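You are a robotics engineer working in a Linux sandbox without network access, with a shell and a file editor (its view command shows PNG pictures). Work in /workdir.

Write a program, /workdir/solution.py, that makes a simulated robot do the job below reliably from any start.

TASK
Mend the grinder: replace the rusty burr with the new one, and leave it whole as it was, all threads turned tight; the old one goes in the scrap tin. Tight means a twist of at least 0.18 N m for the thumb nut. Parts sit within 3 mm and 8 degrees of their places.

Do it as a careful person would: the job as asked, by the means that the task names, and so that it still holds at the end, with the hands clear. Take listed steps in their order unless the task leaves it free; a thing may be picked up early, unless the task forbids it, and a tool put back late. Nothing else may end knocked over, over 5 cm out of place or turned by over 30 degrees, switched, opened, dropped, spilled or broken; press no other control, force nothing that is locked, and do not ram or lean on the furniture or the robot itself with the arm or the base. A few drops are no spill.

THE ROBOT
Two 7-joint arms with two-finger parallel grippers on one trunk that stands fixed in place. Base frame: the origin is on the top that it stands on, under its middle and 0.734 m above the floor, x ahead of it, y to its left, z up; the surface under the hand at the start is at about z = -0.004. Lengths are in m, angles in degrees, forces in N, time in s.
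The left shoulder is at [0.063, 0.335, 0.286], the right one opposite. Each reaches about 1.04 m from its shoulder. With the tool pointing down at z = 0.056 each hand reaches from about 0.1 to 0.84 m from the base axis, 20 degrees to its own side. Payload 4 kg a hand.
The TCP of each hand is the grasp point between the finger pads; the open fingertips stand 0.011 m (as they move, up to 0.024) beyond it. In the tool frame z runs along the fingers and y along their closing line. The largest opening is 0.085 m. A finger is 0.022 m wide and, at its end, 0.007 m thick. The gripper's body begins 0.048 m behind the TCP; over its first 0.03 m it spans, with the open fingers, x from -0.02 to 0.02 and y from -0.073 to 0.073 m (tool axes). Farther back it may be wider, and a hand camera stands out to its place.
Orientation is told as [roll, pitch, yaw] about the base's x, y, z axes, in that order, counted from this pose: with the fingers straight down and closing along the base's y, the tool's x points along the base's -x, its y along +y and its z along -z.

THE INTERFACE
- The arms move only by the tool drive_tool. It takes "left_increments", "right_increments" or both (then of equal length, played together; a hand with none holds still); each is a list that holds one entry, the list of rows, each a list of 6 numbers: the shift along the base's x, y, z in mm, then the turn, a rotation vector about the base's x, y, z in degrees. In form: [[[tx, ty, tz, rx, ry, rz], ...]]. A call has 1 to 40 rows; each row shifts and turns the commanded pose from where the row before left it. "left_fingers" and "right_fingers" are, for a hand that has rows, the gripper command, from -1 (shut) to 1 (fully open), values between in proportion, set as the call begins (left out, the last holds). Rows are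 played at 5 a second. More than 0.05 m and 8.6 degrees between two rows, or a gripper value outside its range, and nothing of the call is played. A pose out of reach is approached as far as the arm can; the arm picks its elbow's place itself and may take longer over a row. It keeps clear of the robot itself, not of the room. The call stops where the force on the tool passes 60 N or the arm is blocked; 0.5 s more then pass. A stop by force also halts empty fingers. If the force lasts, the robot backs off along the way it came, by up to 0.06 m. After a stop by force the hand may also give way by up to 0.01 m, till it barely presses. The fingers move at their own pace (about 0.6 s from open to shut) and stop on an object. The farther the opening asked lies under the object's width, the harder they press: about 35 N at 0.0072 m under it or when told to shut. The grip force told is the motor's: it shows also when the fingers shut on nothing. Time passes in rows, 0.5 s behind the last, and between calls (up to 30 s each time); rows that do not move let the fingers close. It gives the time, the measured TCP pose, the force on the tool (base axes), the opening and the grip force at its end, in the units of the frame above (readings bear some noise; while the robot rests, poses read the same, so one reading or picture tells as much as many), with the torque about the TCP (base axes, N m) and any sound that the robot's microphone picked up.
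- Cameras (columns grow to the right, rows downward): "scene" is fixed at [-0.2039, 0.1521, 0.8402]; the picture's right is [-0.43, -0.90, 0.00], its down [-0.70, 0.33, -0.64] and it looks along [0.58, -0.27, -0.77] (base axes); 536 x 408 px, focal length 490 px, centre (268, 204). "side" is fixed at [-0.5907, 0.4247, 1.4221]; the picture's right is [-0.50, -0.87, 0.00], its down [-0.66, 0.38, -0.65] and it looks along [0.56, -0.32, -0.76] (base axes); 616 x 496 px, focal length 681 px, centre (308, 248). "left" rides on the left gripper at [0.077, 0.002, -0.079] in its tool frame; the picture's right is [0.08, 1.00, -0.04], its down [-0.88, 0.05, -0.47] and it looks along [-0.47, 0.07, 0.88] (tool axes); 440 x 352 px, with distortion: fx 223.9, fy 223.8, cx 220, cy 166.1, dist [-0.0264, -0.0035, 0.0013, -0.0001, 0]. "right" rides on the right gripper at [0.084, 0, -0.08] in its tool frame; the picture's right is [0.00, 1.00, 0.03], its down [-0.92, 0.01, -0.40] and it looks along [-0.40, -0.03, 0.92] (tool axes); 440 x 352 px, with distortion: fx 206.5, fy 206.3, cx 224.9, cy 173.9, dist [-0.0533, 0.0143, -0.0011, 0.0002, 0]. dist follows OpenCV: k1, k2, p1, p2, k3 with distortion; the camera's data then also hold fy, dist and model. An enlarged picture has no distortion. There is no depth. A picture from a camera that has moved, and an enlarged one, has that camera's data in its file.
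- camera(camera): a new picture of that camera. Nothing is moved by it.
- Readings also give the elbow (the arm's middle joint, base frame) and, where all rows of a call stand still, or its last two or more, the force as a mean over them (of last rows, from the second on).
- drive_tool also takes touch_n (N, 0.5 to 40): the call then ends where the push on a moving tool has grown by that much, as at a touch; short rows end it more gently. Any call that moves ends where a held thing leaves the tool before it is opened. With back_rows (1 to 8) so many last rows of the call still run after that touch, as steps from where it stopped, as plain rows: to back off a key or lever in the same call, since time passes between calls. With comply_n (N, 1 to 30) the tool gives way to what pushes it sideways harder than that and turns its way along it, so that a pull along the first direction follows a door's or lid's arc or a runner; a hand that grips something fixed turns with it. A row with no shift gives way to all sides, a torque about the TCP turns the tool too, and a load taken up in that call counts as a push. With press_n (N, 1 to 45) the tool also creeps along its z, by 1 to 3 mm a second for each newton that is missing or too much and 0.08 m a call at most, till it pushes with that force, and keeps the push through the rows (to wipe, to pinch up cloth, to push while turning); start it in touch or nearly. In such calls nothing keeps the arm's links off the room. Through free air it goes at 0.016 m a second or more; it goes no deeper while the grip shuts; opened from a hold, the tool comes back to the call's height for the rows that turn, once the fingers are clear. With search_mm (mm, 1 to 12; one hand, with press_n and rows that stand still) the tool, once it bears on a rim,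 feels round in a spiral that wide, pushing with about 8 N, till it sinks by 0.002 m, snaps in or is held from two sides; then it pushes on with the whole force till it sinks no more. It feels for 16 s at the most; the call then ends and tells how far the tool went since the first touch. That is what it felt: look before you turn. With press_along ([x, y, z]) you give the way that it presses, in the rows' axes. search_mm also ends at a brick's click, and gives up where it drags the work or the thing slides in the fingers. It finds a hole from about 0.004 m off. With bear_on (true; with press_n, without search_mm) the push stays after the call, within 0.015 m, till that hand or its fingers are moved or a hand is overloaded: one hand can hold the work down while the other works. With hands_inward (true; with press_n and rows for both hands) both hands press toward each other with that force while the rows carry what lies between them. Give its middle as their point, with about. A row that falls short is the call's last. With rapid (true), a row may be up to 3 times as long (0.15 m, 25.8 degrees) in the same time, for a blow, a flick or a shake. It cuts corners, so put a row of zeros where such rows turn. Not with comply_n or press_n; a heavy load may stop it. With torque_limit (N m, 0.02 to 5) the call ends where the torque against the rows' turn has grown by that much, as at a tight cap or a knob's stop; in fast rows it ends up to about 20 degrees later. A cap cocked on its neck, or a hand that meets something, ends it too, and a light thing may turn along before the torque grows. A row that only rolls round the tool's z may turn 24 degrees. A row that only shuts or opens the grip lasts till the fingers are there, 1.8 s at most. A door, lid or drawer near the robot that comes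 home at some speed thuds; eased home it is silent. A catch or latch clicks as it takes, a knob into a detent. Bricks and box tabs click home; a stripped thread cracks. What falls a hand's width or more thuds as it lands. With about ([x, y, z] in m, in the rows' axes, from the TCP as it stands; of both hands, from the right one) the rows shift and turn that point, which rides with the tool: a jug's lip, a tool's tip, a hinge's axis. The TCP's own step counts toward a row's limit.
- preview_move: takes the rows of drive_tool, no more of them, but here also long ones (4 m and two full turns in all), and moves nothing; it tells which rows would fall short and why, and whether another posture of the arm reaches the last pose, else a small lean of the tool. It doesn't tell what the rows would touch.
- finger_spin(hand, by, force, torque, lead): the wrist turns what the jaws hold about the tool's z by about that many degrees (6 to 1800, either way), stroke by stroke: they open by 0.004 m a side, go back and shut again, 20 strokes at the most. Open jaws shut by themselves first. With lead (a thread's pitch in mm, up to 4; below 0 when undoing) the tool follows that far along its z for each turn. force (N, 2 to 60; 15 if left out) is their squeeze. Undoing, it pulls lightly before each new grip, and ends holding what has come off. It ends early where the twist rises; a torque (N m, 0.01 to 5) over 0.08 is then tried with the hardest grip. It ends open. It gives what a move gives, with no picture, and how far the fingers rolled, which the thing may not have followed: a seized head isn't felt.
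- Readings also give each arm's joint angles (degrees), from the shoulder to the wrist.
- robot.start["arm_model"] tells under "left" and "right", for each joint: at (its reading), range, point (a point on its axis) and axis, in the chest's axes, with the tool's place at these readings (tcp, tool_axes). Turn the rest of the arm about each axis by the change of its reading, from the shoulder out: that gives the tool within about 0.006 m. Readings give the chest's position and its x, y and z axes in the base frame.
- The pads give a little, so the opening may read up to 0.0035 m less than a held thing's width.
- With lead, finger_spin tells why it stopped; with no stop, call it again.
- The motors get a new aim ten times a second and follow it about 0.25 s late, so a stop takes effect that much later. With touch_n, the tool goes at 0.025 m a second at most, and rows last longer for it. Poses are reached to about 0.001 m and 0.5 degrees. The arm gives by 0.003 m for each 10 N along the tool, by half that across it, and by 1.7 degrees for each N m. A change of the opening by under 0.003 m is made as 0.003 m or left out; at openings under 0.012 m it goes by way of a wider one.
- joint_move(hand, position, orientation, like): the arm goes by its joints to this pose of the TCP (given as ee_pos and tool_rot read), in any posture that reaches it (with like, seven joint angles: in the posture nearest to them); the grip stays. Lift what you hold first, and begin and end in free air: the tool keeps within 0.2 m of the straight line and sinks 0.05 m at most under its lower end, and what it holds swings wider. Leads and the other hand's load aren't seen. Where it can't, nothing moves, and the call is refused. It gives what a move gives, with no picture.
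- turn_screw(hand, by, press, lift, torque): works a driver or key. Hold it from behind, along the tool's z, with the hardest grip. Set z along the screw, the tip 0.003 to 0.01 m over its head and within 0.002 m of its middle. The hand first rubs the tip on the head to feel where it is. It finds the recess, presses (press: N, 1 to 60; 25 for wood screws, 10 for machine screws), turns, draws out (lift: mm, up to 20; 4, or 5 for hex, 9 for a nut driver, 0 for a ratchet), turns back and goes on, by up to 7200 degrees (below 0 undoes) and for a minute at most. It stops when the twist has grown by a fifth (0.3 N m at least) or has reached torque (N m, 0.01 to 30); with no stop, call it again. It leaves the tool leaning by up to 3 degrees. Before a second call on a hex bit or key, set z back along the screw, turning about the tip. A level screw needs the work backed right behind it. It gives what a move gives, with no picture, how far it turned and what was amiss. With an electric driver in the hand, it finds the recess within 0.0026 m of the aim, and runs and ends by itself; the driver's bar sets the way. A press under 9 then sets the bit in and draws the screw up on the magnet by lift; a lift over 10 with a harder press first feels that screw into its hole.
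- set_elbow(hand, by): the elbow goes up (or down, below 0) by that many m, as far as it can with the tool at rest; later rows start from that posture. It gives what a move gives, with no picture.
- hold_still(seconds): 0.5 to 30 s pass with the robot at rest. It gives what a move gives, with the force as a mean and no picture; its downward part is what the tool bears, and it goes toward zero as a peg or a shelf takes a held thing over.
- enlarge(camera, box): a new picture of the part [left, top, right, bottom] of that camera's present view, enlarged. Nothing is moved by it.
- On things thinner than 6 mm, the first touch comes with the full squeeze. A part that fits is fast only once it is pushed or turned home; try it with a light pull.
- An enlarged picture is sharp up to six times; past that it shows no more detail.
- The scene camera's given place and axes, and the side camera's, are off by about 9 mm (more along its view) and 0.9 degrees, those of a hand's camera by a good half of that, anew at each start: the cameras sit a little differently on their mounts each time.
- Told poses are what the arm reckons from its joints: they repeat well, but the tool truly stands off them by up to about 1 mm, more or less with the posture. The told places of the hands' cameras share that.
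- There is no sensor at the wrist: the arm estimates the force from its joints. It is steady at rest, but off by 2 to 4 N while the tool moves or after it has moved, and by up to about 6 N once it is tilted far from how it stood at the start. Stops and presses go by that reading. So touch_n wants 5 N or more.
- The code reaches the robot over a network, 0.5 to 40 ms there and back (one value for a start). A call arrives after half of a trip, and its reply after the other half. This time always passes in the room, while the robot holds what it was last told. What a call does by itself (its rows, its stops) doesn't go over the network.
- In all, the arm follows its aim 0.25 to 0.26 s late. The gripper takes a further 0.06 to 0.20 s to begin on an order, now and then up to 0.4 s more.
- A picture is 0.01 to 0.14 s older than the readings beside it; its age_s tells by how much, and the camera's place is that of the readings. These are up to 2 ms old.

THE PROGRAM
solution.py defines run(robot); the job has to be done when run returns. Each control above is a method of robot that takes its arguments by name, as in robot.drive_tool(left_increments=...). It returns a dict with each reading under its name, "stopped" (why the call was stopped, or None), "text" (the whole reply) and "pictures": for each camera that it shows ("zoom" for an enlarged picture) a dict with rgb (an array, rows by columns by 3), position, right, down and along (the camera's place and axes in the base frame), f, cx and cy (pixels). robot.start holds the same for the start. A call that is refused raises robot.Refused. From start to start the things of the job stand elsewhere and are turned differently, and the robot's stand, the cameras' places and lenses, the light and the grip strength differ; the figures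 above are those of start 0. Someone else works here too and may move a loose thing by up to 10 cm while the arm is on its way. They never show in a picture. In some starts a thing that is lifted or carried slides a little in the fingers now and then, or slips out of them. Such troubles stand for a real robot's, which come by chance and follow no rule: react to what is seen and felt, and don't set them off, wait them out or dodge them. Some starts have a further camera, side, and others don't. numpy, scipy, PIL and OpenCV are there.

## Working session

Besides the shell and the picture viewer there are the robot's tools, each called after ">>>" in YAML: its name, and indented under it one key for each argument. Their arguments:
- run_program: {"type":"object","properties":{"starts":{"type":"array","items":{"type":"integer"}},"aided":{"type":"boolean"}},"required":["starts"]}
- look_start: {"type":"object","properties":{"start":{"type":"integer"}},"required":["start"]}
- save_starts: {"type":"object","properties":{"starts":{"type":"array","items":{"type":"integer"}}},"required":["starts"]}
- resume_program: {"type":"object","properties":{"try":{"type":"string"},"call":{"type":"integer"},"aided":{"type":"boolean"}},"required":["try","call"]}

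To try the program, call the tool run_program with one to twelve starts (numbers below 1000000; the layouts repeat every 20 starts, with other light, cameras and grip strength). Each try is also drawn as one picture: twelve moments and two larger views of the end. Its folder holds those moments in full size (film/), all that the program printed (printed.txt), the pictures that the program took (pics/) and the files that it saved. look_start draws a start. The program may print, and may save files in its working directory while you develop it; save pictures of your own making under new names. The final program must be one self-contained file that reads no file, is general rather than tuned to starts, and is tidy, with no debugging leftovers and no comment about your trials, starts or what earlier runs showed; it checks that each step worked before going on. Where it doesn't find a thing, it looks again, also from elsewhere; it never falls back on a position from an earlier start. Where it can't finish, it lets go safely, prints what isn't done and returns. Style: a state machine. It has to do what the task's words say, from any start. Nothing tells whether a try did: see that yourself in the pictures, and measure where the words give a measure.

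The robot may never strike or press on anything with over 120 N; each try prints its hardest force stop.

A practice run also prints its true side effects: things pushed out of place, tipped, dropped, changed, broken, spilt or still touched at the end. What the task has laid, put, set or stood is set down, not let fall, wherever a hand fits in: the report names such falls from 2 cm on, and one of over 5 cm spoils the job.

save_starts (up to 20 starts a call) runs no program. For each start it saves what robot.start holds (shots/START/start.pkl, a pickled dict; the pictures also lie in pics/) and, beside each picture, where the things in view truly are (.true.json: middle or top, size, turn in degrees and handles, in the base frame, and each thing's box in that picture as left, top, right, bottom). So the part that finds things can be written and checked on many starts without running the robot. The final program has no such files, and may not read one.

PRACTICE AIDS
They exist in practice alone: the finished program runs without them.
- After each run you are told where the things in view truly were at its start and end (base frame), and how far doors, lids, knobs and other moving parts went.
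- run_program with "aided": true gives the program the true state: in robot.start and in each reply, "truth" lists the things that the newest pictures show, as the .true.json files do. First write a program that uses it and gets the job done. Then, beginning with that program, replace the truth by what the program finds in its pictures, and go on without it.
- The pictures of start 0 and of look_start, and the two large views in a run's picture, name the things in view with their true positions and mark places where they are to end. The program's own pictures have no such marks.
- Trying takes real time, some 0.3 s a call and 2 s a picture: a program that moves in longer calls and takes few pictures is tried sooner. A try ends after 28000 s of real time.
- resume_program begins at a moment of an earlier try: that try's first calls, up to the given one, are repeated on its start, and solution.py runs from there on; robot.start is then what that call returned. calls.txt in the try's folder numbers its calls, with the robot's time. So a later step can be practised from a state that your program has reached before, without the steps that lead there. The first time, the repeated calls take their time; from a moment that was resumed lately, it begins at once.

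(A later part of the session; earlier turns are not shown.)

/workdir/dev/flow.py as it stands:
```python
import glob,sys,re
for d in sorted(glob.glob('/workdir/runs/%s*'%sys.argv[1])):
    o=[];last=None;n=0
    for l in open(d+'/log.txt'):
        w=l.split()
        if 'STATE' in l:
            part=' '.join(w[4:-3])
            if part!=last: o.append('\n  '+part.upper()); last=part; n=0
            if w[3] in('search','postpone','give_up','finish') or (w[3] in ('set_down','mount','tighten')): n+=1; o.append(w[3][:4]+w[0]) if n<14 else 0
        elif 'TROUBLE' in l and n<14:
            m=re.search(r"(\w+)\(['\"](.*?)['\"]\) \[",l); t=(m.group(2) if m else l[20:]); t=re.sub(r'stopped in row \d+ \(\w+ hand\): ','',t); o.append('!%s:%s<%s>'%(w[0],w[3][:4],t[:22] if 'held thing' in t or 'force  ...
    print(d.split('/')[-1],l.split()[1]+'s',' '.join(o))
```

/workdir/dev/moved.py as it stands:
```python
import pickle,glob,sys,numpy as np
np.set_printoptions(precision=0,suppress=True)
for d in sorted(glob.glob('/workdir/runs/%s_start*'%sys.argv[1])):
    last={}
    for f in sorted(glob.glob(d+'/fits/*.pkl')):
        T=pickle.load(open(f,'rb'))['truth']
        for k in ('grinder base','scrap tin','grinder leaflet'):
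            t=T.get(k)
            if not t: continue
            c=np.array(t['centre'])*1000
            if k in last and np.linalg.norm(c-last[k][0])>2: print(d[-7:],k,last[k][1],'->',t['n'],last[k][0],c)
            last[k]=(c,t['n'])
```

```bash
cd /workdir; python dev/flow.py 029 | grep -E "^029|!" | cut -c1-420; python dev/moved.py 029; cd dev; python rest.py 029
```

```text
029_start64 1237s 
  THUMB NUT set_129 !133:set_<TEST DROP> sear136 post234 
  THUMB NUT sear469 post554 !554:post<the thumb nut cannot be seen or reached> sear557 post640 !640:post<the thumb nut cannot be seen or reached> sear643 post728 !728:post<the thumb nut cannot be seen or reached> sear731 post818 !818:post<the thumb nut cannot be seen or reached> give818
029_start66 1330s 
  CRANK set_150 !154:set_<TEST DROP> sear157 
  HOPPER moun296 !300:moun<TEST DROP> sear303 !321:grip<the fingers met something on their way to the ho> !331:grip<the fingers met something on their way to the ho> sear334 post457 !457:post<the hopper cannot be seen or reached> sear460 post473 !473:post<the hopper cannot be seen or reached> sear476 post588 !588:post<the hopper cannot be seen or reached> sear591 give603
029_start67 1208s 
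  CRANK set_150 !154:set_<TEST DROP> sear157 
  NEW BURR moun217 !221:moun<TEST DROP> sear224 moun245 
  CRANK set_314 sear333 !365:grip<the fingers missed the crank> moun376 
  THUMB NUT moun394 !398:moun<TEST DROP> sear401 !413:grip<the fingers met something on their way to the th> !421:grip<the fingers met something on their way to the th> sear424 post523 !523:post<the thumb nut cannot be seen or reached> sear526 !555:grip<the fingers met something on their way to the th> set_565 sear578 !588:appr<there is no clear way for the hand> set_611 set_632 !632:set_<there is no clear way for th
029_start68 1506s 
  THUMB NUT !133:lift<the held thing left th> sear136 set_170 
  CRANK set_186 !190:set_<TEST DROP> sear193 !218:grip<the fingers met something on their way to the cr> sear225 post349 
  RUSTY BURR !412:lift<the force on the tool > sear416 set_440 !444:set_<TEST DROP> sear447 set_481 
  NEW BURR !504:lift<the held thing left th> sear507 moun524 
  CRANK moun586 !590:moun<TEST DROP> sear593 moun612 
029_start69 1356s 
  THUMB NUT set_131 !135:set_<TEST DROP> sear138 post236 
  THUMB NUT sear528 post617 !617:post<the thumb nut cannot be seen or reached> sear620 post712 !712:post<the thumb nut cannot be seen or reached> sear715 post803 !803:post<the thumb nut cannot be seen or reached> sear806 post899 !899:post<the thumb nut cannot be seen or reached> give899
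029_start70 1077s 
  THUMB NUT set_125 !129:set_<TEST DROP> sear132 set_149 set_171 !172:set_<the held thing left th> sear175 set_216 !217:set_<the held thing left th> sear220 set_244 
  HOPPER set_288 !292:set_<TEST DROP> sear295 set_313 
  CRANK moun404 !408:moun<TEST DROP> sear411 moun430 
029_start71 2593s 
  THUMB NUT set_118 !122:set_<TEST DROP> sear125 set_150 set_170 
  CRANK set_196 !200:set_<TEST DROP> sear203 post387 
  CRANK sear592 post722 !722:post<the crank cannot be seen or reached> sear725 post896 !896:post<the crank cannot be seen or reached> sear899 sear934 give1013
029_start72 1323s 
  HOPPER set_156 !160:set_<TEST DROP> sear163 post260 
  RUSTY BURR !279:appr<the hand did not follow> set_301 
  HOPPER sear313 post409 !409:post<the hopper cannot be seen or reached> sear412 sear465 post570 !570:post<the hopper cannot be seen or reached> sear573 set_634 give648
029_start76 2723s 
  CRANK set_145 !149:set_<TEST DROP> sear152 post286 
  RUSTY BURR set_457 !461:set_<TEST DROP> sear464 set_486 
  HOPPER !559:grip<the fingers missed the hopper> sear565 moun581 
  CRANK sear594 post697 !697:post<the crank cannot be seen or reached> sear700 sear718 post879 !879:post<the crank cannot be seen or reached> sear882 post1042 !1042:post<the crank cannot be seen or reached> give1042
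029_start77 358s 
  THUMB NUT set_124 !128:set_<TEST DROP> sear131 set_145 !145:set_<there is no clear way for the hand> set_147 !147:set_<there is no clear way for the hand> set_149 !149:set_<there is no clear way for the hand> set_151 !151:set_<there is no clear way for the hand> set_153 !153:set_<there is no clear way for the hand> set_155 !155:set_<there is no clear way for the hand> set_157 !157:set_<there is no clear way for the
start67 scrap tin 394 -> 405 [380. 268.   4.] [380. 271.   4.]
start67 scrap tin 553 -> 561 [380. 271.   4.] [380. 267.   4.]
start67 scrap tin 561 -> 570 [380. 267.   4.] [330.  73.  48.]
start67 scrap tin 570 -> 575 [330.  73.  48.] [330.  74.   4.]
start67 grinder leaflet 570 -> 575 [196.  -3. 124.] [194.  -4. 124.]
start68 grinder base 408 -> 424 [ 350. -222.   89.] [ 348. -223.   89.]
start70 scrap tin 288 -> 299 [315. 108.   5.] [309. 150.   5.]
start71 grinder leaflet 67 -> 994 [485.  -1. 130.] [492.  -2. 130.]
start71 grinder leaflet 994 -> 118 [492.  -2. 130.] [485.  -1. 130.]
start71 grinder leaflet 695 -> 707 [485.  -1. 130.] [492.  -2. 130.]
start72 grinder leaflet 156 -> 166 [489. -87. 131.] [504. -80. 131.]
start76 grinder leaflet 67 -> 994 [487.  24. 127.] [498.  22. 127.]
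start76 grinder leaflet 1042 -> 129 [498.  22. 127.] [487.  24. 127.]
start76 grinder leaflet 314 -> 318 [487.  24. 127.] [495.  16. 127.]
start76 grinder leaflet 751 -> 757 [495.  16. 127.] [498.  17. 127.]
start76 grinder leaflet 757 -> 765 [498.  17. 127.] [498.  22. 127.]
64 thumb nut 133 249 (248, [0.435, -0.025, 0.122], 24)
66 crank 154 177 (171, [0.265, 0.094, 0.009], 0)
66 hopper 300 319 (315, [-0.014, 0.098, 0.033], 0)
67 crank 154 178 (168, [0.58, 0.032, 0.007], 0)
67 new burr 221 240 (240, [0.326, -0.072, 0.011], 0)
67 thumb nut 398 411 (408, [0.357, 0.207, 0.004], 90)
68 thumb nut 133 143 (143, [0.35, -0.222, 0.183], 0)
68 crank 190 216 (216, [0.15, -0.123, 0.009], 74)
68 rusty burr 444 476 (476, [0.266, -0.176, 0.015], 0)
68 new burr 504 519 (519, [0.262, -0.069, 0.015], 0)
68 crank 590 607 (604, [0.178, -0.133, 0.012], 0)
69 thumb nut 135 242 (241, [0.472, 0.146, 0.145], 0)
70 thumb nut 129 145 (142, [0.203, 0.21, 0.005], 90)
70 thumb nut 172 212 (212, [0.266, 0.04, 0.005], 90)
70 thumb nut 217 240 (231, [0.287, -0.045, 0.005], 90)
70 hopper 292 308 (308, [0.328, 0.066, 0.032], 0)
70 crank 408 425 (425, [0.229, -0.041, 0.008], 0)
71 thumb nut 122 146 (146, [0.212, 0.087, 0.007], 180)
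71 crank 200 402 (296, [0.215, -0.016, 0.158], 0)
72 hopper 160 296 (175, [0.492, -0.435, 0.034], 71)
76 crank 149 291 (163, [0.285, 0.092, 0.003], 146)
76 rusty burr 461 481 (481, [0.257, -0.233, 0.013], 0)
77 thumb nut 128 141 (141, [0.174, 0.32, 0.006], 180)
```

View /tmp/m.png

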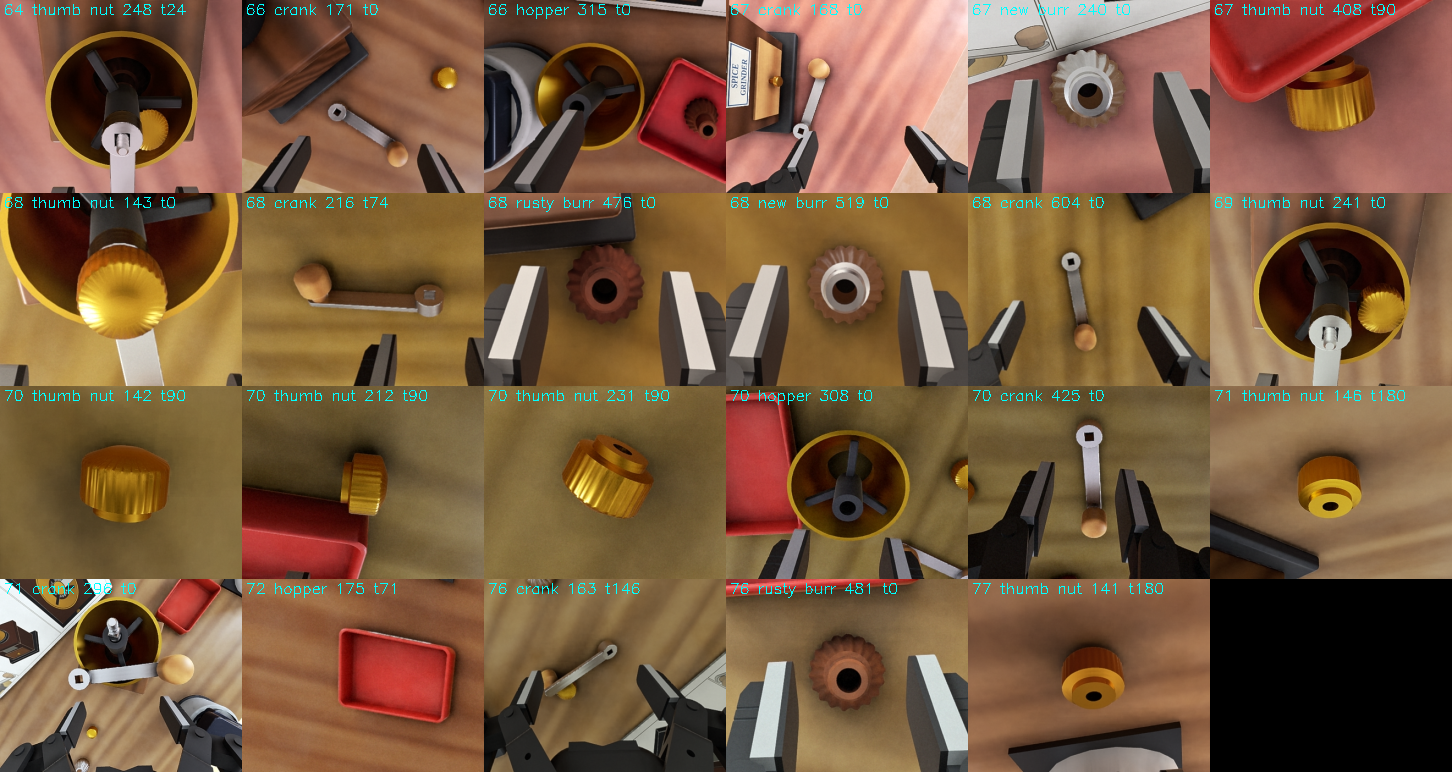

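```bash
cd /workdir; cat src/00_head.py src/10_shapes.py src/20_vision.py src/25_find.py
```

```text
"""Mend the coffee grinder: swap its rusty burr for the new one.

A state machine (class Job) takes the thumb nut, the crank and the hopper off, lays the
rusty burr in the scrap tin, and builds the grinder up again with the new burr.  Every part
is measured in the hand camera's pictures, by fitting its edges, just before it is gripped,
while it is held, and after it is let go.  Lengths are in m and angles in degrees, unless
said otherwise; a pose is a 4 x 4 matrix.
"""
import contextlib
import itertools
from functools import cached_property

import cv2
import numpy as np
from scipy.ndimage import gaussian_filter
from scipy.optimize import least_squares
from scipy.spatial.transform import Rotation

MM = 0.001
X, Y, Z = np.eye(3)


# ---------------------------------------------------------------- poses

def pose(at=(0, 0, 0), axes=np.eye(3)):
    result = np.eye(4)
    result[:3, :3], result[:3, 3] = axes, at
    return result


def turn(axis, angle):
    return Rotation.from_rotvec(np.asarray(axis, float) * angle, degrees=True).as_matrix()


def turn_between(a, b):
    """The rotation vector that takes pose a's axes to pose b's."""
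    return Rotation.from_matrix(b[:3, :3] @ a[:3, :3].T).as_rotvec(degrees=True)


def upright(at, yaw=0.0):
    return pose(at, turn(Z, yaw))


def shifted(frame, by):
    return pose(frame[:3, 3] + by, frame[:3, :3])


def turned(frame, by, about):
    """The pose after the rotation vector by has acted about a point."""
    axes = turn(by, 1)
    return pose(about + axes @ (frame[:3, 3] - about), axes @ frame[:3, :3])


def inverse(frame):
    return pose(-frame[:3, :3].T @ frame[:3, 3], frame[:3, :3].T)


def carry(frame, points):
    return np.asarray(points) @ frame[:3, :3].T + frame[:3, 3]


def norm(vectors):
    return np.sqrt(np.einsum("...i,...i", vectors, vectors))


def unit(vectors):
    return vectors / np.maximum(norm(vectors), 1e-12)[..., None]


def bearing(vector):
    return np.degrees(np.arctan2(vector[1], vector[0]))


def yaw_of(frame):
    return bearing(frame[:3, 0])


def tilt_of(frame):
    return np.degrees(np.arccos(np.clip(frame[2, 2], -1, 1)))


def wrap(angle, period=360.0):
    return (angle + period / 2) % period - period / 2


def grid(*axes):
    return np.stack(np.meshgrid(*axes, indexing="ij"), -1).reshape(-1, len(axes))


def span(half, step):
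    return np.arange(-round(half / step), round(half / step) + 1) * step
# ---------------------------------------------------------------- shapes (given in mm)

class Lathe:
    """A solid of revolution, from its closed (radius, height) outline.  rings number the corners
    that show as edges, sides the stretches whose silhouettes do."""

    def __init__(self, outline, rings, sides, x=0.0):
        self.outline = np.array(outline, float) * MM
        self.rings, self.sides, self.centre = rings, sides, X * x * MM

    @cached_property
    def mask(self):
        cells = np.round(self.outline / (0.1 * MM)).astype(np.int32) + 8
        mask = cv2.fillPoly(np.zeros(cells.max(0)[::-1] + 8, np.uint8), [cells], 1)
        mask[:, :8] = mask[:, 8:9]
        return cv2.erode(mask, np.ones((7, 7), np.uint8)) > 0

    def holds(self, points):
        points = points - self.centre
        cells = (np.stack([points[..., 2], norm(points[..., :2])], -1) / (0.1 * MM)).astype(int) + 8
        cells = np.clip(cells, 0, np.array(self.mask.shape) - 1)
        return self.mask[cells[..., 0], cells[..., 1]]

    def distance(self, points):
        """From the cylinder round it."""
        points = points - self.centre
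        (_, low), (radius, high) = self.outline.min(0), self.outline.max(0)
        return box_distance(np.stack([norm(points[..., :2]), points[..., 2]], -1), [-radius, low], [radius, high])

    @cached_property
    def pieces(self):
        """The corners of the convex pieces that make up its silhouette."""
        out = np.array([turn(Z, yaw)[:, 0] for yaw in np.arange(0, 360, 22.5)])
        rings = [self.centre + radius * out + height * Z for radius, height in self.outline]
        return np.concatenate([rings, np.roll(rings, 1, 0)], 1)

    def corners(self):
        return self.pieces[:, :16].reshape(-1, 3)

    def edges(self, eye, step):
        for radius, height in self.outline[self.rings]:
            angle = np.linspace(0, 2 * np.pi, max(16, int(2 * np.pi * radius / step)), endpoint=False)
            out = np.c_[np.cos(angle), np.sin(angle), 0 * angle]
            yield self.centre + radius * out + height * Z, np.cross(Z, out)
        eye = eye - self.centre
        for side in self.sides:
            (r0, z0), (r1, z1) = self.outline[side:side + 2]
            cosine = (r0 + (r1 - r0) * (eye[2] - z0) / (z1 - z0)) / max(norm(eye[:2]), 1e-9)
            for sign in (-1, 1) if abs(cosine) < 0.95 else ():
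                out = turn(Z, bearing(eye) + sign * np.degrees(np.arccos(cosine)))[:, 0]
                yield line(self.centre + r0 * out + z0 * Z, self.centre + r1 * out + z1 * Z, step)


class Bar:
    """A box from corner low to corner high, leant about x and turned about z."""

    def __init__(self, low, high, yaw=0.0, lean=0.0):
        self.low, self.high, self.axes = np.array(low) * MM, np.array(high) * MM, turn(Z, yaw) @ turn(X, lean)
        self.pieces = [self.corners()]

    def holds(self, points):
        points = points @ self.axes
        return np.all((points > self.low + 0.3 * MM) & (points < self.high - 0.3 * MM), -1)

    def distance(self, points):
        return box_distance(points @ self.axes, self.low, self.high)

    def corners(self):
        return grid(*zip(self.low, self.high)) @ self.axes.T

    def edges(self, eye, step):
        for y, z in itertools.product(*zip(self.low[1:], self.high[1:])):
            yield line(self.axes @ [self.low[0], y, z], self.axes @ [self.high[0], y, z], step)


def box_distance(points, low, high):
    beyond = np.maximum(low - points, points - high)
    return norm(np.maximum(beyond, 0)) + np.minimum(beyond.max(-1), 0)


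def line(a, b, step):
    count = max(2, int(norm(b - a) / step))
    return a + np.outer((np.arange(count) + 0.5) / count, b - a), np.tile(unit(b - a), (count, 1))


NUT = [Lathe([(3, 0), (8.6, 0), (8.6, 3), (12.5, 4.2), (12.5, 15), (11.4, 16), (5, 18.5), (0, 18.5), (0, 14), (3, 14)],
             [0, 1, 3, 4], [1, 3, 5])]
CRANK = [Lathe([(0, 0), (10.1, 0), (10.1, 11), (0, 11)], [1, 2], [1]),
         Lathe([(0, 3.5), (5.3, 3.5), (6.2, 9), (11, 13.5), (11, 25.5), (9.3, 28), (4.5, 31), (0, 31)],
               [3, 4], [2, 3, 5], x=80),
         Bar((8, -6.85, 0), (85, 6.85, 3.5)), *(Bar((-3.5, -3.5, 11), (3.5, 3.5, 11), yaw) for yaw in (0, 90))]
SPOKES = [Bar((10, -2.6, 47), (34, 2.6, 51), yaw) for yaw in (90, 210, 330)]
HOPPER = [Lathe([(21.2, 0), (24.8, 0), (24.8, 24), (43.35, 56), (40.3, 56), (21.2, 24)], [0, 1, 3, 4], [1, 2]),
          Lathe([(5.2, 42), (9.6, 42), (9.6, 80), (5.2, 80)], [2, 3], [1]), *SPOKES]
BURR = [Lathe([(5.2, 0), (17.3, 0), (17.3, 8), (10.8, 20.3), (8.6, 21), (8.6, 37.7), (8, 38.5), (5.2, 38.5)],
              [0, 1, 2, 3, 5, 7], [2, 4])]
BASE = [Lathe([(25.5, 85), (29.7, 85), (29.7, 92.5), (25.5, 92.5)], [1, 2, 3], []),
        Lathe([(0, 85), (4.6, 85), (4.6, 165), (3, 165), (3, 177), (3, 187), (2, 188.3), (0, 188.3)], [6], [1, 4])]
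CASE = [Bar((-65, -65, 0), (65, 65, 10)), Bar((-58, -58, 10), (58, 58, 85))]
TIN = [Bar((-58, -44, 0), (58, 44, 1)), *(Bar((-58, 40, 0), (58, 44, 27), yaw) for yaw in (0, 180)),
       *(Bar((54, -44, 0), (58, 44, 27), yaw) for yaw in (0, 180))]
LEAFLET = [Bar((-210, 0, 0), (210, 4, 305), lean=-29.8), Bar((-210, 0, 0), (210, 193, 4)),
           Bar((-190, 60, 0), (190, 193, 110)), Bar((-190, 110, 110), (190, 170, 200))]
STAND = [Lathe([(0, 0), (51, 0), (51, 30), (0, 30)], [], []), Bar((-100, -34, 20), (72, 29, 115)),
         Bar((-40, -65, 100), (40, 25, 900), yaw=90, lean=-14),
         *(Bar((10, y - 50, 0), (110, y + 50, 200)) for y in (-330, 330))]
# ---------------------------------------------------------------- vision

LIKELY = 0.43  # the share of a part's edges that shows that it is where it is expected
DISTINCT = 0.15  # the least contrast in colour that a part has with what is round it
SURE = 0.9  # the sum of the two that shows a part anywhere


class Body:
    """A shape at a pose and a scale."""

    def __init__(self, shape, frame, scale=1.0):
        self.shape, self.frame, self.scale = shape, frame, scale

    def local(self, points):
        return carry(inverse(self.frame), points) / self.scale

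    def holds(self, points):
        points = self.local(points)
        return np.any([solid.holds(points) for solid in self.shape], 0)

    def distance(self, points):
        points = self.local(points)
        return np.min([solid.distance(points) for solid in self.shape], 0) * self.scale

    def corners(self):
        return carry(self.frame, np.vstack([solid.corners() for solid in self.shape]) * self.scale)

    @property
    def at(self):
        return self.frame[:3, 3]

    @property
    def middle(self):
        corners = self.corners()
        return (corners.min(0) + corners.max(0)) / 2

    @property
    def radius(self):
        return norm(self.corners() - self.middle).max()

    @property
    def bottom(self):
        return self.corners()[:, 2].min()

    @property
    def top(self):
        return self.corners()[:, 2].max()

    def moved(self, frame):
        return Body(self.shape, frame, self.scale)

    def resting(self, axes):
        """The pose with these axes in which the body rests on the origin."""
        body = self.moved(pose(axes=axes))
        return pose(-np.r_[body.middle[:2], body.bottom], axes)

    def edges(self, eye, others=(), step=1.2 * MM):
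        """The points and directions of the edges that an eye sees past the other bodies."""
        found = [edge for solid in self.shape for edge in solid.edges(self.local(eye), step)]
        points = carry(self.frame, np.vstack([edge[0] for edge in found]) * self.scale)
        along = np.vstack([edge[1] for edge in found]) @ self.frame[:3, :3].T
        for body in (self, *others):
            rays = points[:, None] + unit(eye - points)[:, None] * np.geomspace(0.6 * MM, 0.1, 50)[:, None]
            seen = ~body.holds(rays).any(1)
            points, along = points[seen], along[seen]
        return points, along


class View:
    """An undistorted picture.  It shares with its camera fix, the mount's correction (a shift,
    then a turn in rad), and white, the colour cast."""

    def __init__(self, picture, fix, white=1.0, fingers=()):
        self.rgb, self.f = picture["rgb"], picture["f"]
        self.fix, self.white, self.fingers = fix, white, list(fingers)
        self.centre = np.array([picture["cx"], picture["cy"]]) - 0.5
        self.size = np.array(self.rgb.shape[1::-1])
        self.told = pose(picture["position"], np.array([picture[k] for k in ("right", "down", "along")]).T)

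    @property
    def frame(self):
        return self.told @ pose(self.fix[:3], Rotation.from_rotvec(-self.fix[3:]).as_matrix())

    @property
    def eye(self):
        return self.frame[:3, 3]

    def project(self, points):
        points = carry(inverse(self.frame), points)
        return points[..., :2] / np.maximum(points[..., 2:], 1e-3) * self.f + self.centre

    def onto(self, pixels, height):
        """Where the pixels' rays meet a level plane."""
        flat = (np.asarray(pixels, float) - self.centre) / self.f
        rays = np.concatenate([flat, np.ones_like(flat[..., :1])], -1) @ self.frame[:3, :3].T
        return self.eye + rays * (height - self.eye[2]) / np.minimum(rays[..., 2:], -1e-3)

    def shows(self, pixels, border=2):
        return np.all((pixels >= border) & (pixels < self.size - 1 - border), -1)

    def normals(self, points, along):
        return unit(self.project(points + 1e-4 * along) - self.project(points))[:, ::-1] * [1, -1]

    def sample(self, image, points):
        """The image's values where the points are seen, and which of them are in the picture."""
        pixels = self.project(points)
        u, v = np.moveaxis(np.clip(np.round(pixels), 0, self.size - 1).astype(int), -1, 0)
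        return image[v, u], self.shows(pixels)

    def covered(self, bodies):
        """The mask of the pixels that these bodies take up."""
        mask = np.zeros(self.rgb.shape[:2], np.uint8)
        for body in bodies:
            for piece in (piece for solid in body.shape for piece in solid.pieces):
                corners = carry(body.frame, piece * body.scale)
                pixels = np.clip(self.project(corners), -20000, 20000).round().astype(np.int32)
                if np.all((corners - self.eye) @ self.frame[:3, 2] > 0.01):
                    cv2.fillConvexPoly(mask, cv2.convexHull(pixels), 1)
        return mask

    def free_of(self, bodies):
        """Which pixels lie well outside these bodies and the fingers."""
        return cv2.dilate(self.covered([*bodies, *self.fingers]), np.ones((9, 9))) == 0

    @property
    def colours(self):
        return cv2.blur((self.rgb / self.white).astype(np.float32), (3, 3))

    @cached_property
    def smooth(self):
        return cv2.GaussianBlur(np.sqrt((self.rgb.astype(np.float32) + 10) * 245), (0, 0), 0.9)

    @cached_property
    def slopes(self):
        dx, dy = (cv2.Sobel(self.smooth, cv2.CV_32F, *order) for order in ((1, 0), (0, 1)))
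        channel = np.hypot(dx, dy).argmax(2)[..., None]
        return [np.take_along_axis(slope, channel, 2)[..., 0] for slope in (dx, dy)]

    @cached_property
    def grain(self):
        """The slope, in grey levels a pixel, that grain and wood figure reach."""
        return max(1.2, 2.5 * np.percentile(np.hypot(*self.slopes), 35) / 8)

    @cached_property
    def edge_distance(self):
        """For each of eight directions, the pixels' distance from the nearest such edge."""
        dx, dy = self.slopes
        edge = cv2.Canny(dx.astype(np.int16), dy.astype(np.int16), 8 * self.grain, 16 * self.grain,
                         L2gradient=True) > 0
        angle = np.degrees(np.arctan2(dy, dx))
        return np.array([cv2.distanceTransform((~edge | (abs(wrap(angle - 22.5 * k, 180)) > 22)).astype(np.uint8),
                                               cv2.DIST_L2, 3) for k in range(8)])

    def match(self, body, shifts, slack, others=(), step=2.5 * MM):
        """How well the body's edges lie on the picture's, from 0 to 1, for each shift."""
        points, along = body.edges(self.eye, [*others, *self.fingers], step)
        if len(points) < 8:
            return np.zeros(len(shifts))
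        normals = self.normals(points, along)
        kind = np.round(bearing(normals.T) / 22.5).astype(int) % 8
        slack = max(1.8, slack * self.f / norm(body.frame[:3, 3] - self.eye))
        scores = []
        for some in np.array_split(shifts, len(shifts) // 4000 + 1):
            pixels = self.project(points + some[:, None])
            u, v = np.clip(np.round(pixels), 0, self.size - 1).astype(int).transpose(2, 0, 1)
            near = np.maximum(0, 1 - self.edge_distance[kind, v, u] / slack)
            scores.append((near * self.shows(pixels)).mean(1))
        return np.concatenate(scores)

    def edge_offsets(self, pixels, normals, reach):
        """The distance along each normal to the best edge, and whether there is one."""
        steps = span(reach + 1, 0.5)
        u, v = (pixels[:, None] + steps[:, None] * normals[:, None]).astype(np.float32).transpose(2, 0, 1)
        dx, dy = (cv2.remap(slope, u, v, cv2.INTER_CUBIC) / 8 for slope in self.slopes)
        across = abs(dx * normals[:, :1] + dy * normals[:, 1:])
        before, here, after = across[:, :-2], across[:, 1:-1], across[:, 2:]
        peak = (here >= before) & (here > after) & (here > self.grain) & (here > 0.8 * np.hypot(dx, dy)[:, 1:-1])
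        worth = peak * np.sqrt(here) * np.exp(-(steps[1:-1] / reach) ** 2)
        best = np.arange(len(pixels)), worth.argmax(1)
        fine = 0.25 * (after - before)[best] / np.maximum((2 * here - before - after)[best], 1e-6)
        return steps[1:-1][best[1]] + fine, peak[best] & self.shows(pixels)

    def slide(self, body, half, others=(), ways=(X, Y), rounds=6):
        """Shift the body along these ways to where its edges match best; give how well they do."""
        step = max(half / 7, 0.5 * MM)
        for _ in range(rounds):
            shifts = grid(*[span(half, step)] * len(ways)) @ np.array(ways)
            scores = self.match(body, shifts, max(1.5 * step, MM), others)
            body.frame = shifted(body.frame, shifts[scores.argmax()])
            if step < 0.7 * MM:
                break
            half, step = 2 * step, max(step / 2.5, 0.5 * MM)
        return scores.max()

    def best_of(self, bodies, half, others=(), ways=(X, Y)):
        """The one of the bodies that slides to the best match."""
        if len(bodies) > 15 and half > 0.01:
            bodies, half = sorted(bodies, key=lambda body: -self.slide(body, half, (), ways, 1))[:6], half / 3
        return max(bodies, key=lambda body: self.slide(body, half, others, ways))

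    def fit(self, body, shifts, turns=(), others=()):
        """Fit the body closely to the picture's edges; give the share of its edges that are there.

        It may move along the vectors shifts and turn about the vectors turns, by about their lengths.
        """
        freedom = np.array([[*v, 0, 0, 0] for v in shifts] + [[0, 0, 0, *np.radians(v)] for v in turns]).T
        total, share = np.zeros(freedom.shape[1]), 0.0
        blur = max(1.2, 0.35 * MM * self.f / norm(body.middle - self.eye))
        for reach in blur * np.array([4.5, 3, 3, 2, 1.6, 1.6]):
            points, along = body.edges(self.eye, [*others, *self.fingers])
            if len(points) < 12:
                return 0.0
            normals, pixels = self.normals(points, along), self.project(points)
            gaps, found = self.edge_offsets(pixels, normals, reach)
            seen, middle = carry(inverse(self.frame), points), points.mean(0)
            pull = np.c_[normals, -(normals * seen[:, :2]).sum(1) / seen[:, 2]] * self.f / seen[:, 2:]
            pull = pull @ self.frame[:3, :3].T
            rows, gaps = np.c_[pull, np.cross(points - middle, pull)][found] @ freedom, gaps[found]
            step = np.zeros_like(total)
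            for _ in range(5):
                weighted = rows.T / (1 + ((gaps - rows @ step) / (0.35 * reach)) ** 2) / blur ** 2
                step = np.linalg.solve(weighted @ rows + np.eye(len(step)), weighted @ gaps - total)
            total += step
            change = freedom @ step
            body.frame = shifted(turned(body.frame, np.degrees(change[3:]), middle), change[:3])
            share = (abs(gaps - rows @ step) < blur).sum() / max(self.shows(pixels).sum(), 0.7 * len(points))
        return share

    def tip_about(self, body, others):
        """The body, tipped and turned step by step for as long as clearly more of its edges are then seen."""
        share = self.fit(body, np.eye(3) * MM, (), others)
        while True:
            twists, found = np.array([9 * X, 9 * Y, 20 * body.frame[:3, 2]]), []
            for twist in (0 * Z, *twists, *-twists):
                trial = body.moved(turned(body.frame, twist, body.middle))
                self.slide(trial, 0.005, others, (X, Y, 0.6 * Z))
                found.append((self.fit(trial, np.eye(3) * 0.002, np.eye(3) * 4, others), trial))
            better, trial = max(found, key=lambda entry: entry[0])
            if better < share + 0.07:
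                return body, share
            body, share = trial, better


def calibrate(views, body, point, sized):
    """Correct a hand camera's mount so that all its views agree on where the body is.

    point is the best seen point of the body, in its own frame.  With sized, the body's scale
    and height are known.  Gives the views' remaining disagreement.
    """
    fix = views[0].fix
    guess = np.r_[carry(body.frame, point * body.scale), body.scale, np.zeros(6)]
    doubt = np.r_[0.1, 0.1, (0.5 * MM, 0.001) if sized else (0.02, 0.05), [6 * MM] * 3, [0.01] * 3]

    def misses(x):
        fix[:] = x[4:]
        seen = np.array([sight for _, sight in sights])
        gaps = seen - np.array([carry(inverse(view.frame), x[:3]) for view, _ in sights]) / x[3]
        depths = unit(seen) * (unit(seen) * gaps).sum(1, keepdims=True)
        return gaps - depths * (1 - body.radius / norm(seen))[:, None]

    for half in (0.025, 0.007, 0.001):
        sights = []
        for view in views:
            seen = body.moved(body.frame)
            view.slide(seen, half, ways=(*view.frame[:3, :2].T, unit(body.middle - view.eye)))
            if view.fit(seen, np.eye(3) * 0.01, np.eye(3) * (half > 0.01)) > LIKELY:
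                sights.append((view, carry(inverse(view.frame) @ seen.frame, point * body.scale) / body.scale))
        if len(sights) < max(3, len(views) - 1):
            return np.inf
        best = least_squares(lambda x: np.r_[misses(x).ravel() / (0.12 * MM), (x - guess) / doubt], guess,
                             x_scale=MM, loss="soft_l1", f_scale=2).x
        worst = norm(misses(best)).max()
        body.scale = best[3]
        body.frame = shifted(body.frame, best[:3] - carry(body.frame, point * body.scale))
    return worst
# ---------------------------------------------------------------- colours

TINTS = (40, 40, 10)
STEEL = [value * (1 - warmth * np.array([0, 0.4, 0.7]))
         for value, warmth in grid(range(40, 256, 4), np.linspace(0, 0.4, 21))]


def white_of(views):
    """The colour that white has in one camera's pictures."""
    pixels = np.vstack([view.rgb[::3, ::3].reshape(-1, 3) for view in views]).astype(float)
    white = pixels[pixels.min(1) >= np.percentile(pixels.min(1), 96)].mean(0)
    return white / white.max()


def hsv(view):
    return cv2.split(cv2.cvtColor(view.colours / 255, cv2.COLOR_RGB2HSV))


def redness(view):
    hue, saturation, value = hsv(view)
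    red = (abs(wrap(hue + 4)) < 14) & (saturation > 0.55) & (value > 0.15)
    return cv2.morphologyEx(red.astype(np.uint8), cv2.MORPH_CLOSE, np.ones((5, 5)))


def outlines(mask):
    return cv2.findContours(mask.astype(np.uint8), cv2.RETR_EXTERNAL, cv2.CHAIN_APPROX_NONE)[0]


def find_leaflet(views, table):
    """The leaflet: its panel looks white from everywhere, and the space just round it does not."""
    masks = []
    for view in views:
        _, saturation, value = hsv(view)
        paper = ((saturation < 0.2) & (value > 0.4)).astype(np.uint8)
        paper = cv2.morphologyEx(paper, cv2.MORPH_CLOSE, np.ones((7, 7)))
        masks.append(cv2.drawContours(paper, outlines(paper), -1, 1, cv2.FILLED))
    cell, reach = 6 * MM, 1.2
    ticks = span(reach, cell)

    def whiteness(height):
        votes = [view.sample(mask, grid(ticks, ticks, [table + height])) for view, mask in zip(views, masks)]
        yes, seen = sum(white * shown for white, shown in votes), sum(shown * 1 for _, shown in votes)
        layer = np.clip((yes - 2.0 * (seen - yes)) / np.maximum(seen, 2), -1, 1).reshape(len(ticks), -1)
        return cv2.GaussianBlur(layer, (0, 0), 1.3)

    inner, ends = np.linspace(-0.195, 0.195, 7), np.array([-0.228, 0.228])
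    probes = [(height, across, 0.572 * height, weight) for height in (0.015, 0.09, 0.17, 0.25)
              for across, weight in ((inner, 1 / 56), (ends, -1 / 32))]
    probes += [(0.015, inner, -0.02, -1 / 56), (0.28, inner, 0.16, -1 / 56)]
    layers = {height: whiteness(height) for height in {probe[0] for probe in probes}}

    def best(places):
        score, (x, y, yaw) = np.zeros(len(places)), places.T
        cos, sin = np.cos(np.radians(yaw)), np.sin(np.radians(yaw))
        for height, across, back, weight in probes:
            for side in across:
                i, j = (np.clip(np.round((v + reach) / cell), 0, len(ticks) - 1).astype(int)
                        for v in (x + side * cos - back * sin, y + side * sin + back * cos))
                score += weight * layers[height][i, j]
        return places[score.argmax()], score.max()

    place, _ = best(grid(0.3 + span(0.6, 0.015), span(0.7, 0.015), np.arange(0, 360, 5)))
    place, score = best(place + grid(span(0.015, 0.003), span(0.015, 0.003), span(5, 1)))
    return Body(LEAFLET, upright([*place[:2], table], place[2])) if score > 0.48 else None


def find_tin(views, table):
    """The red patch that is most like a tin in size and outline."""
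    found = []
    for view in views:
        for outline in outlines(redness(view)):
            rim = view.onto(outline[:, 0], table + 0.02)[:, :2].astype(np.float32)
            middle, (a, b), yaw = cv2.minAreaRect(rim)
            if 0.085 < max(a, b) < 0.16 and 0.06 < min(a, b) < 0.125:
                slant = norm(view.eye[:2] - middle) / (view.eye[2] - table)
                merit = cv2.contourArea(rim) / (a * b) - 0.15 * slant - 0.2 * (not view.shows(outline[:, 0]).all())
                found.append((merit, Body(TIN, upright([*middle, table], yaw + 90 * (b > a)))))
    merit, tin = max(found, key=lambda entry: entry[0], default=(0, None))
    return tin if merit > 0.4 else None


def tints(rgb):
    """Each colour's cell among TINTS, which count steps of redness, yellowness and brightness."""
    red, green, blue = np.moveaxis(np.sqrt(rgb + 4), -1, 0)
    total = red + green + blue
    levels = 0.25 + 2.5 * (red - green) / total, 0.25 + 2.5 * (green - blue) / total, total / 50
    return np.ravel_multi_index([(level * n).astype(int) for level, n in zip(levels, TINTS)], TINTS, mode="clip")


def palette(rgb):
    """The share that each tint has among some colours."""
    counts = np.bincount(tints(rgb).ravel(), minlength=np.prod(TINTS)).reshape(TINTS)
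    return gaussian_filter(counts / max(counts.sum(), 1), 0.8).ravel()


def contrast(likeness, outline, free):
    """By how much the likeness is greater in an outline than just round it.  Only free pixels count."""
    wide = int(np.sqrt(outline.sum()) / 6) * 2 + 5
    inside = free & (outline > 0)
    band = free & (cv2.dilate(outline, np.ones((wide, wide))) > cv2.dilate(outline, np.ones((3, 3))))
    enough = min(inside.sum(), band.sum()) > 0.2 * outline.sum()
    return likeness[inside].mean() - likeness[band].mean() if enough else 0.0


def hot_spots(view, heat, height, radius, count):
    """The places at that height where a patch of that radius stands out most in heat, a map of the view."""
    size = np.clip(radius * view.f / (view.eye[2] - height), 3, 80)
    heat = cv2.GaussianBlur(heat.astype(np.float32), (0, 0), 0.6 * size, borderType=cv2.BORDER_CONSTANT)
    heat -= cv2.blur(heat, (int(5 * size),) * 2)
    v, u = np.nonzero((heat == cv2.dilate(heat, np.ones((int(size) | 1,) * 2))) & (heat > 0.025))
    spots = view.onto(np.c_[u, v][np.argsort(-heat[v, u])], height)
    return list(spots[norm(spots[:, :2] - [0.3, 0]) < 0.7][:count])
```

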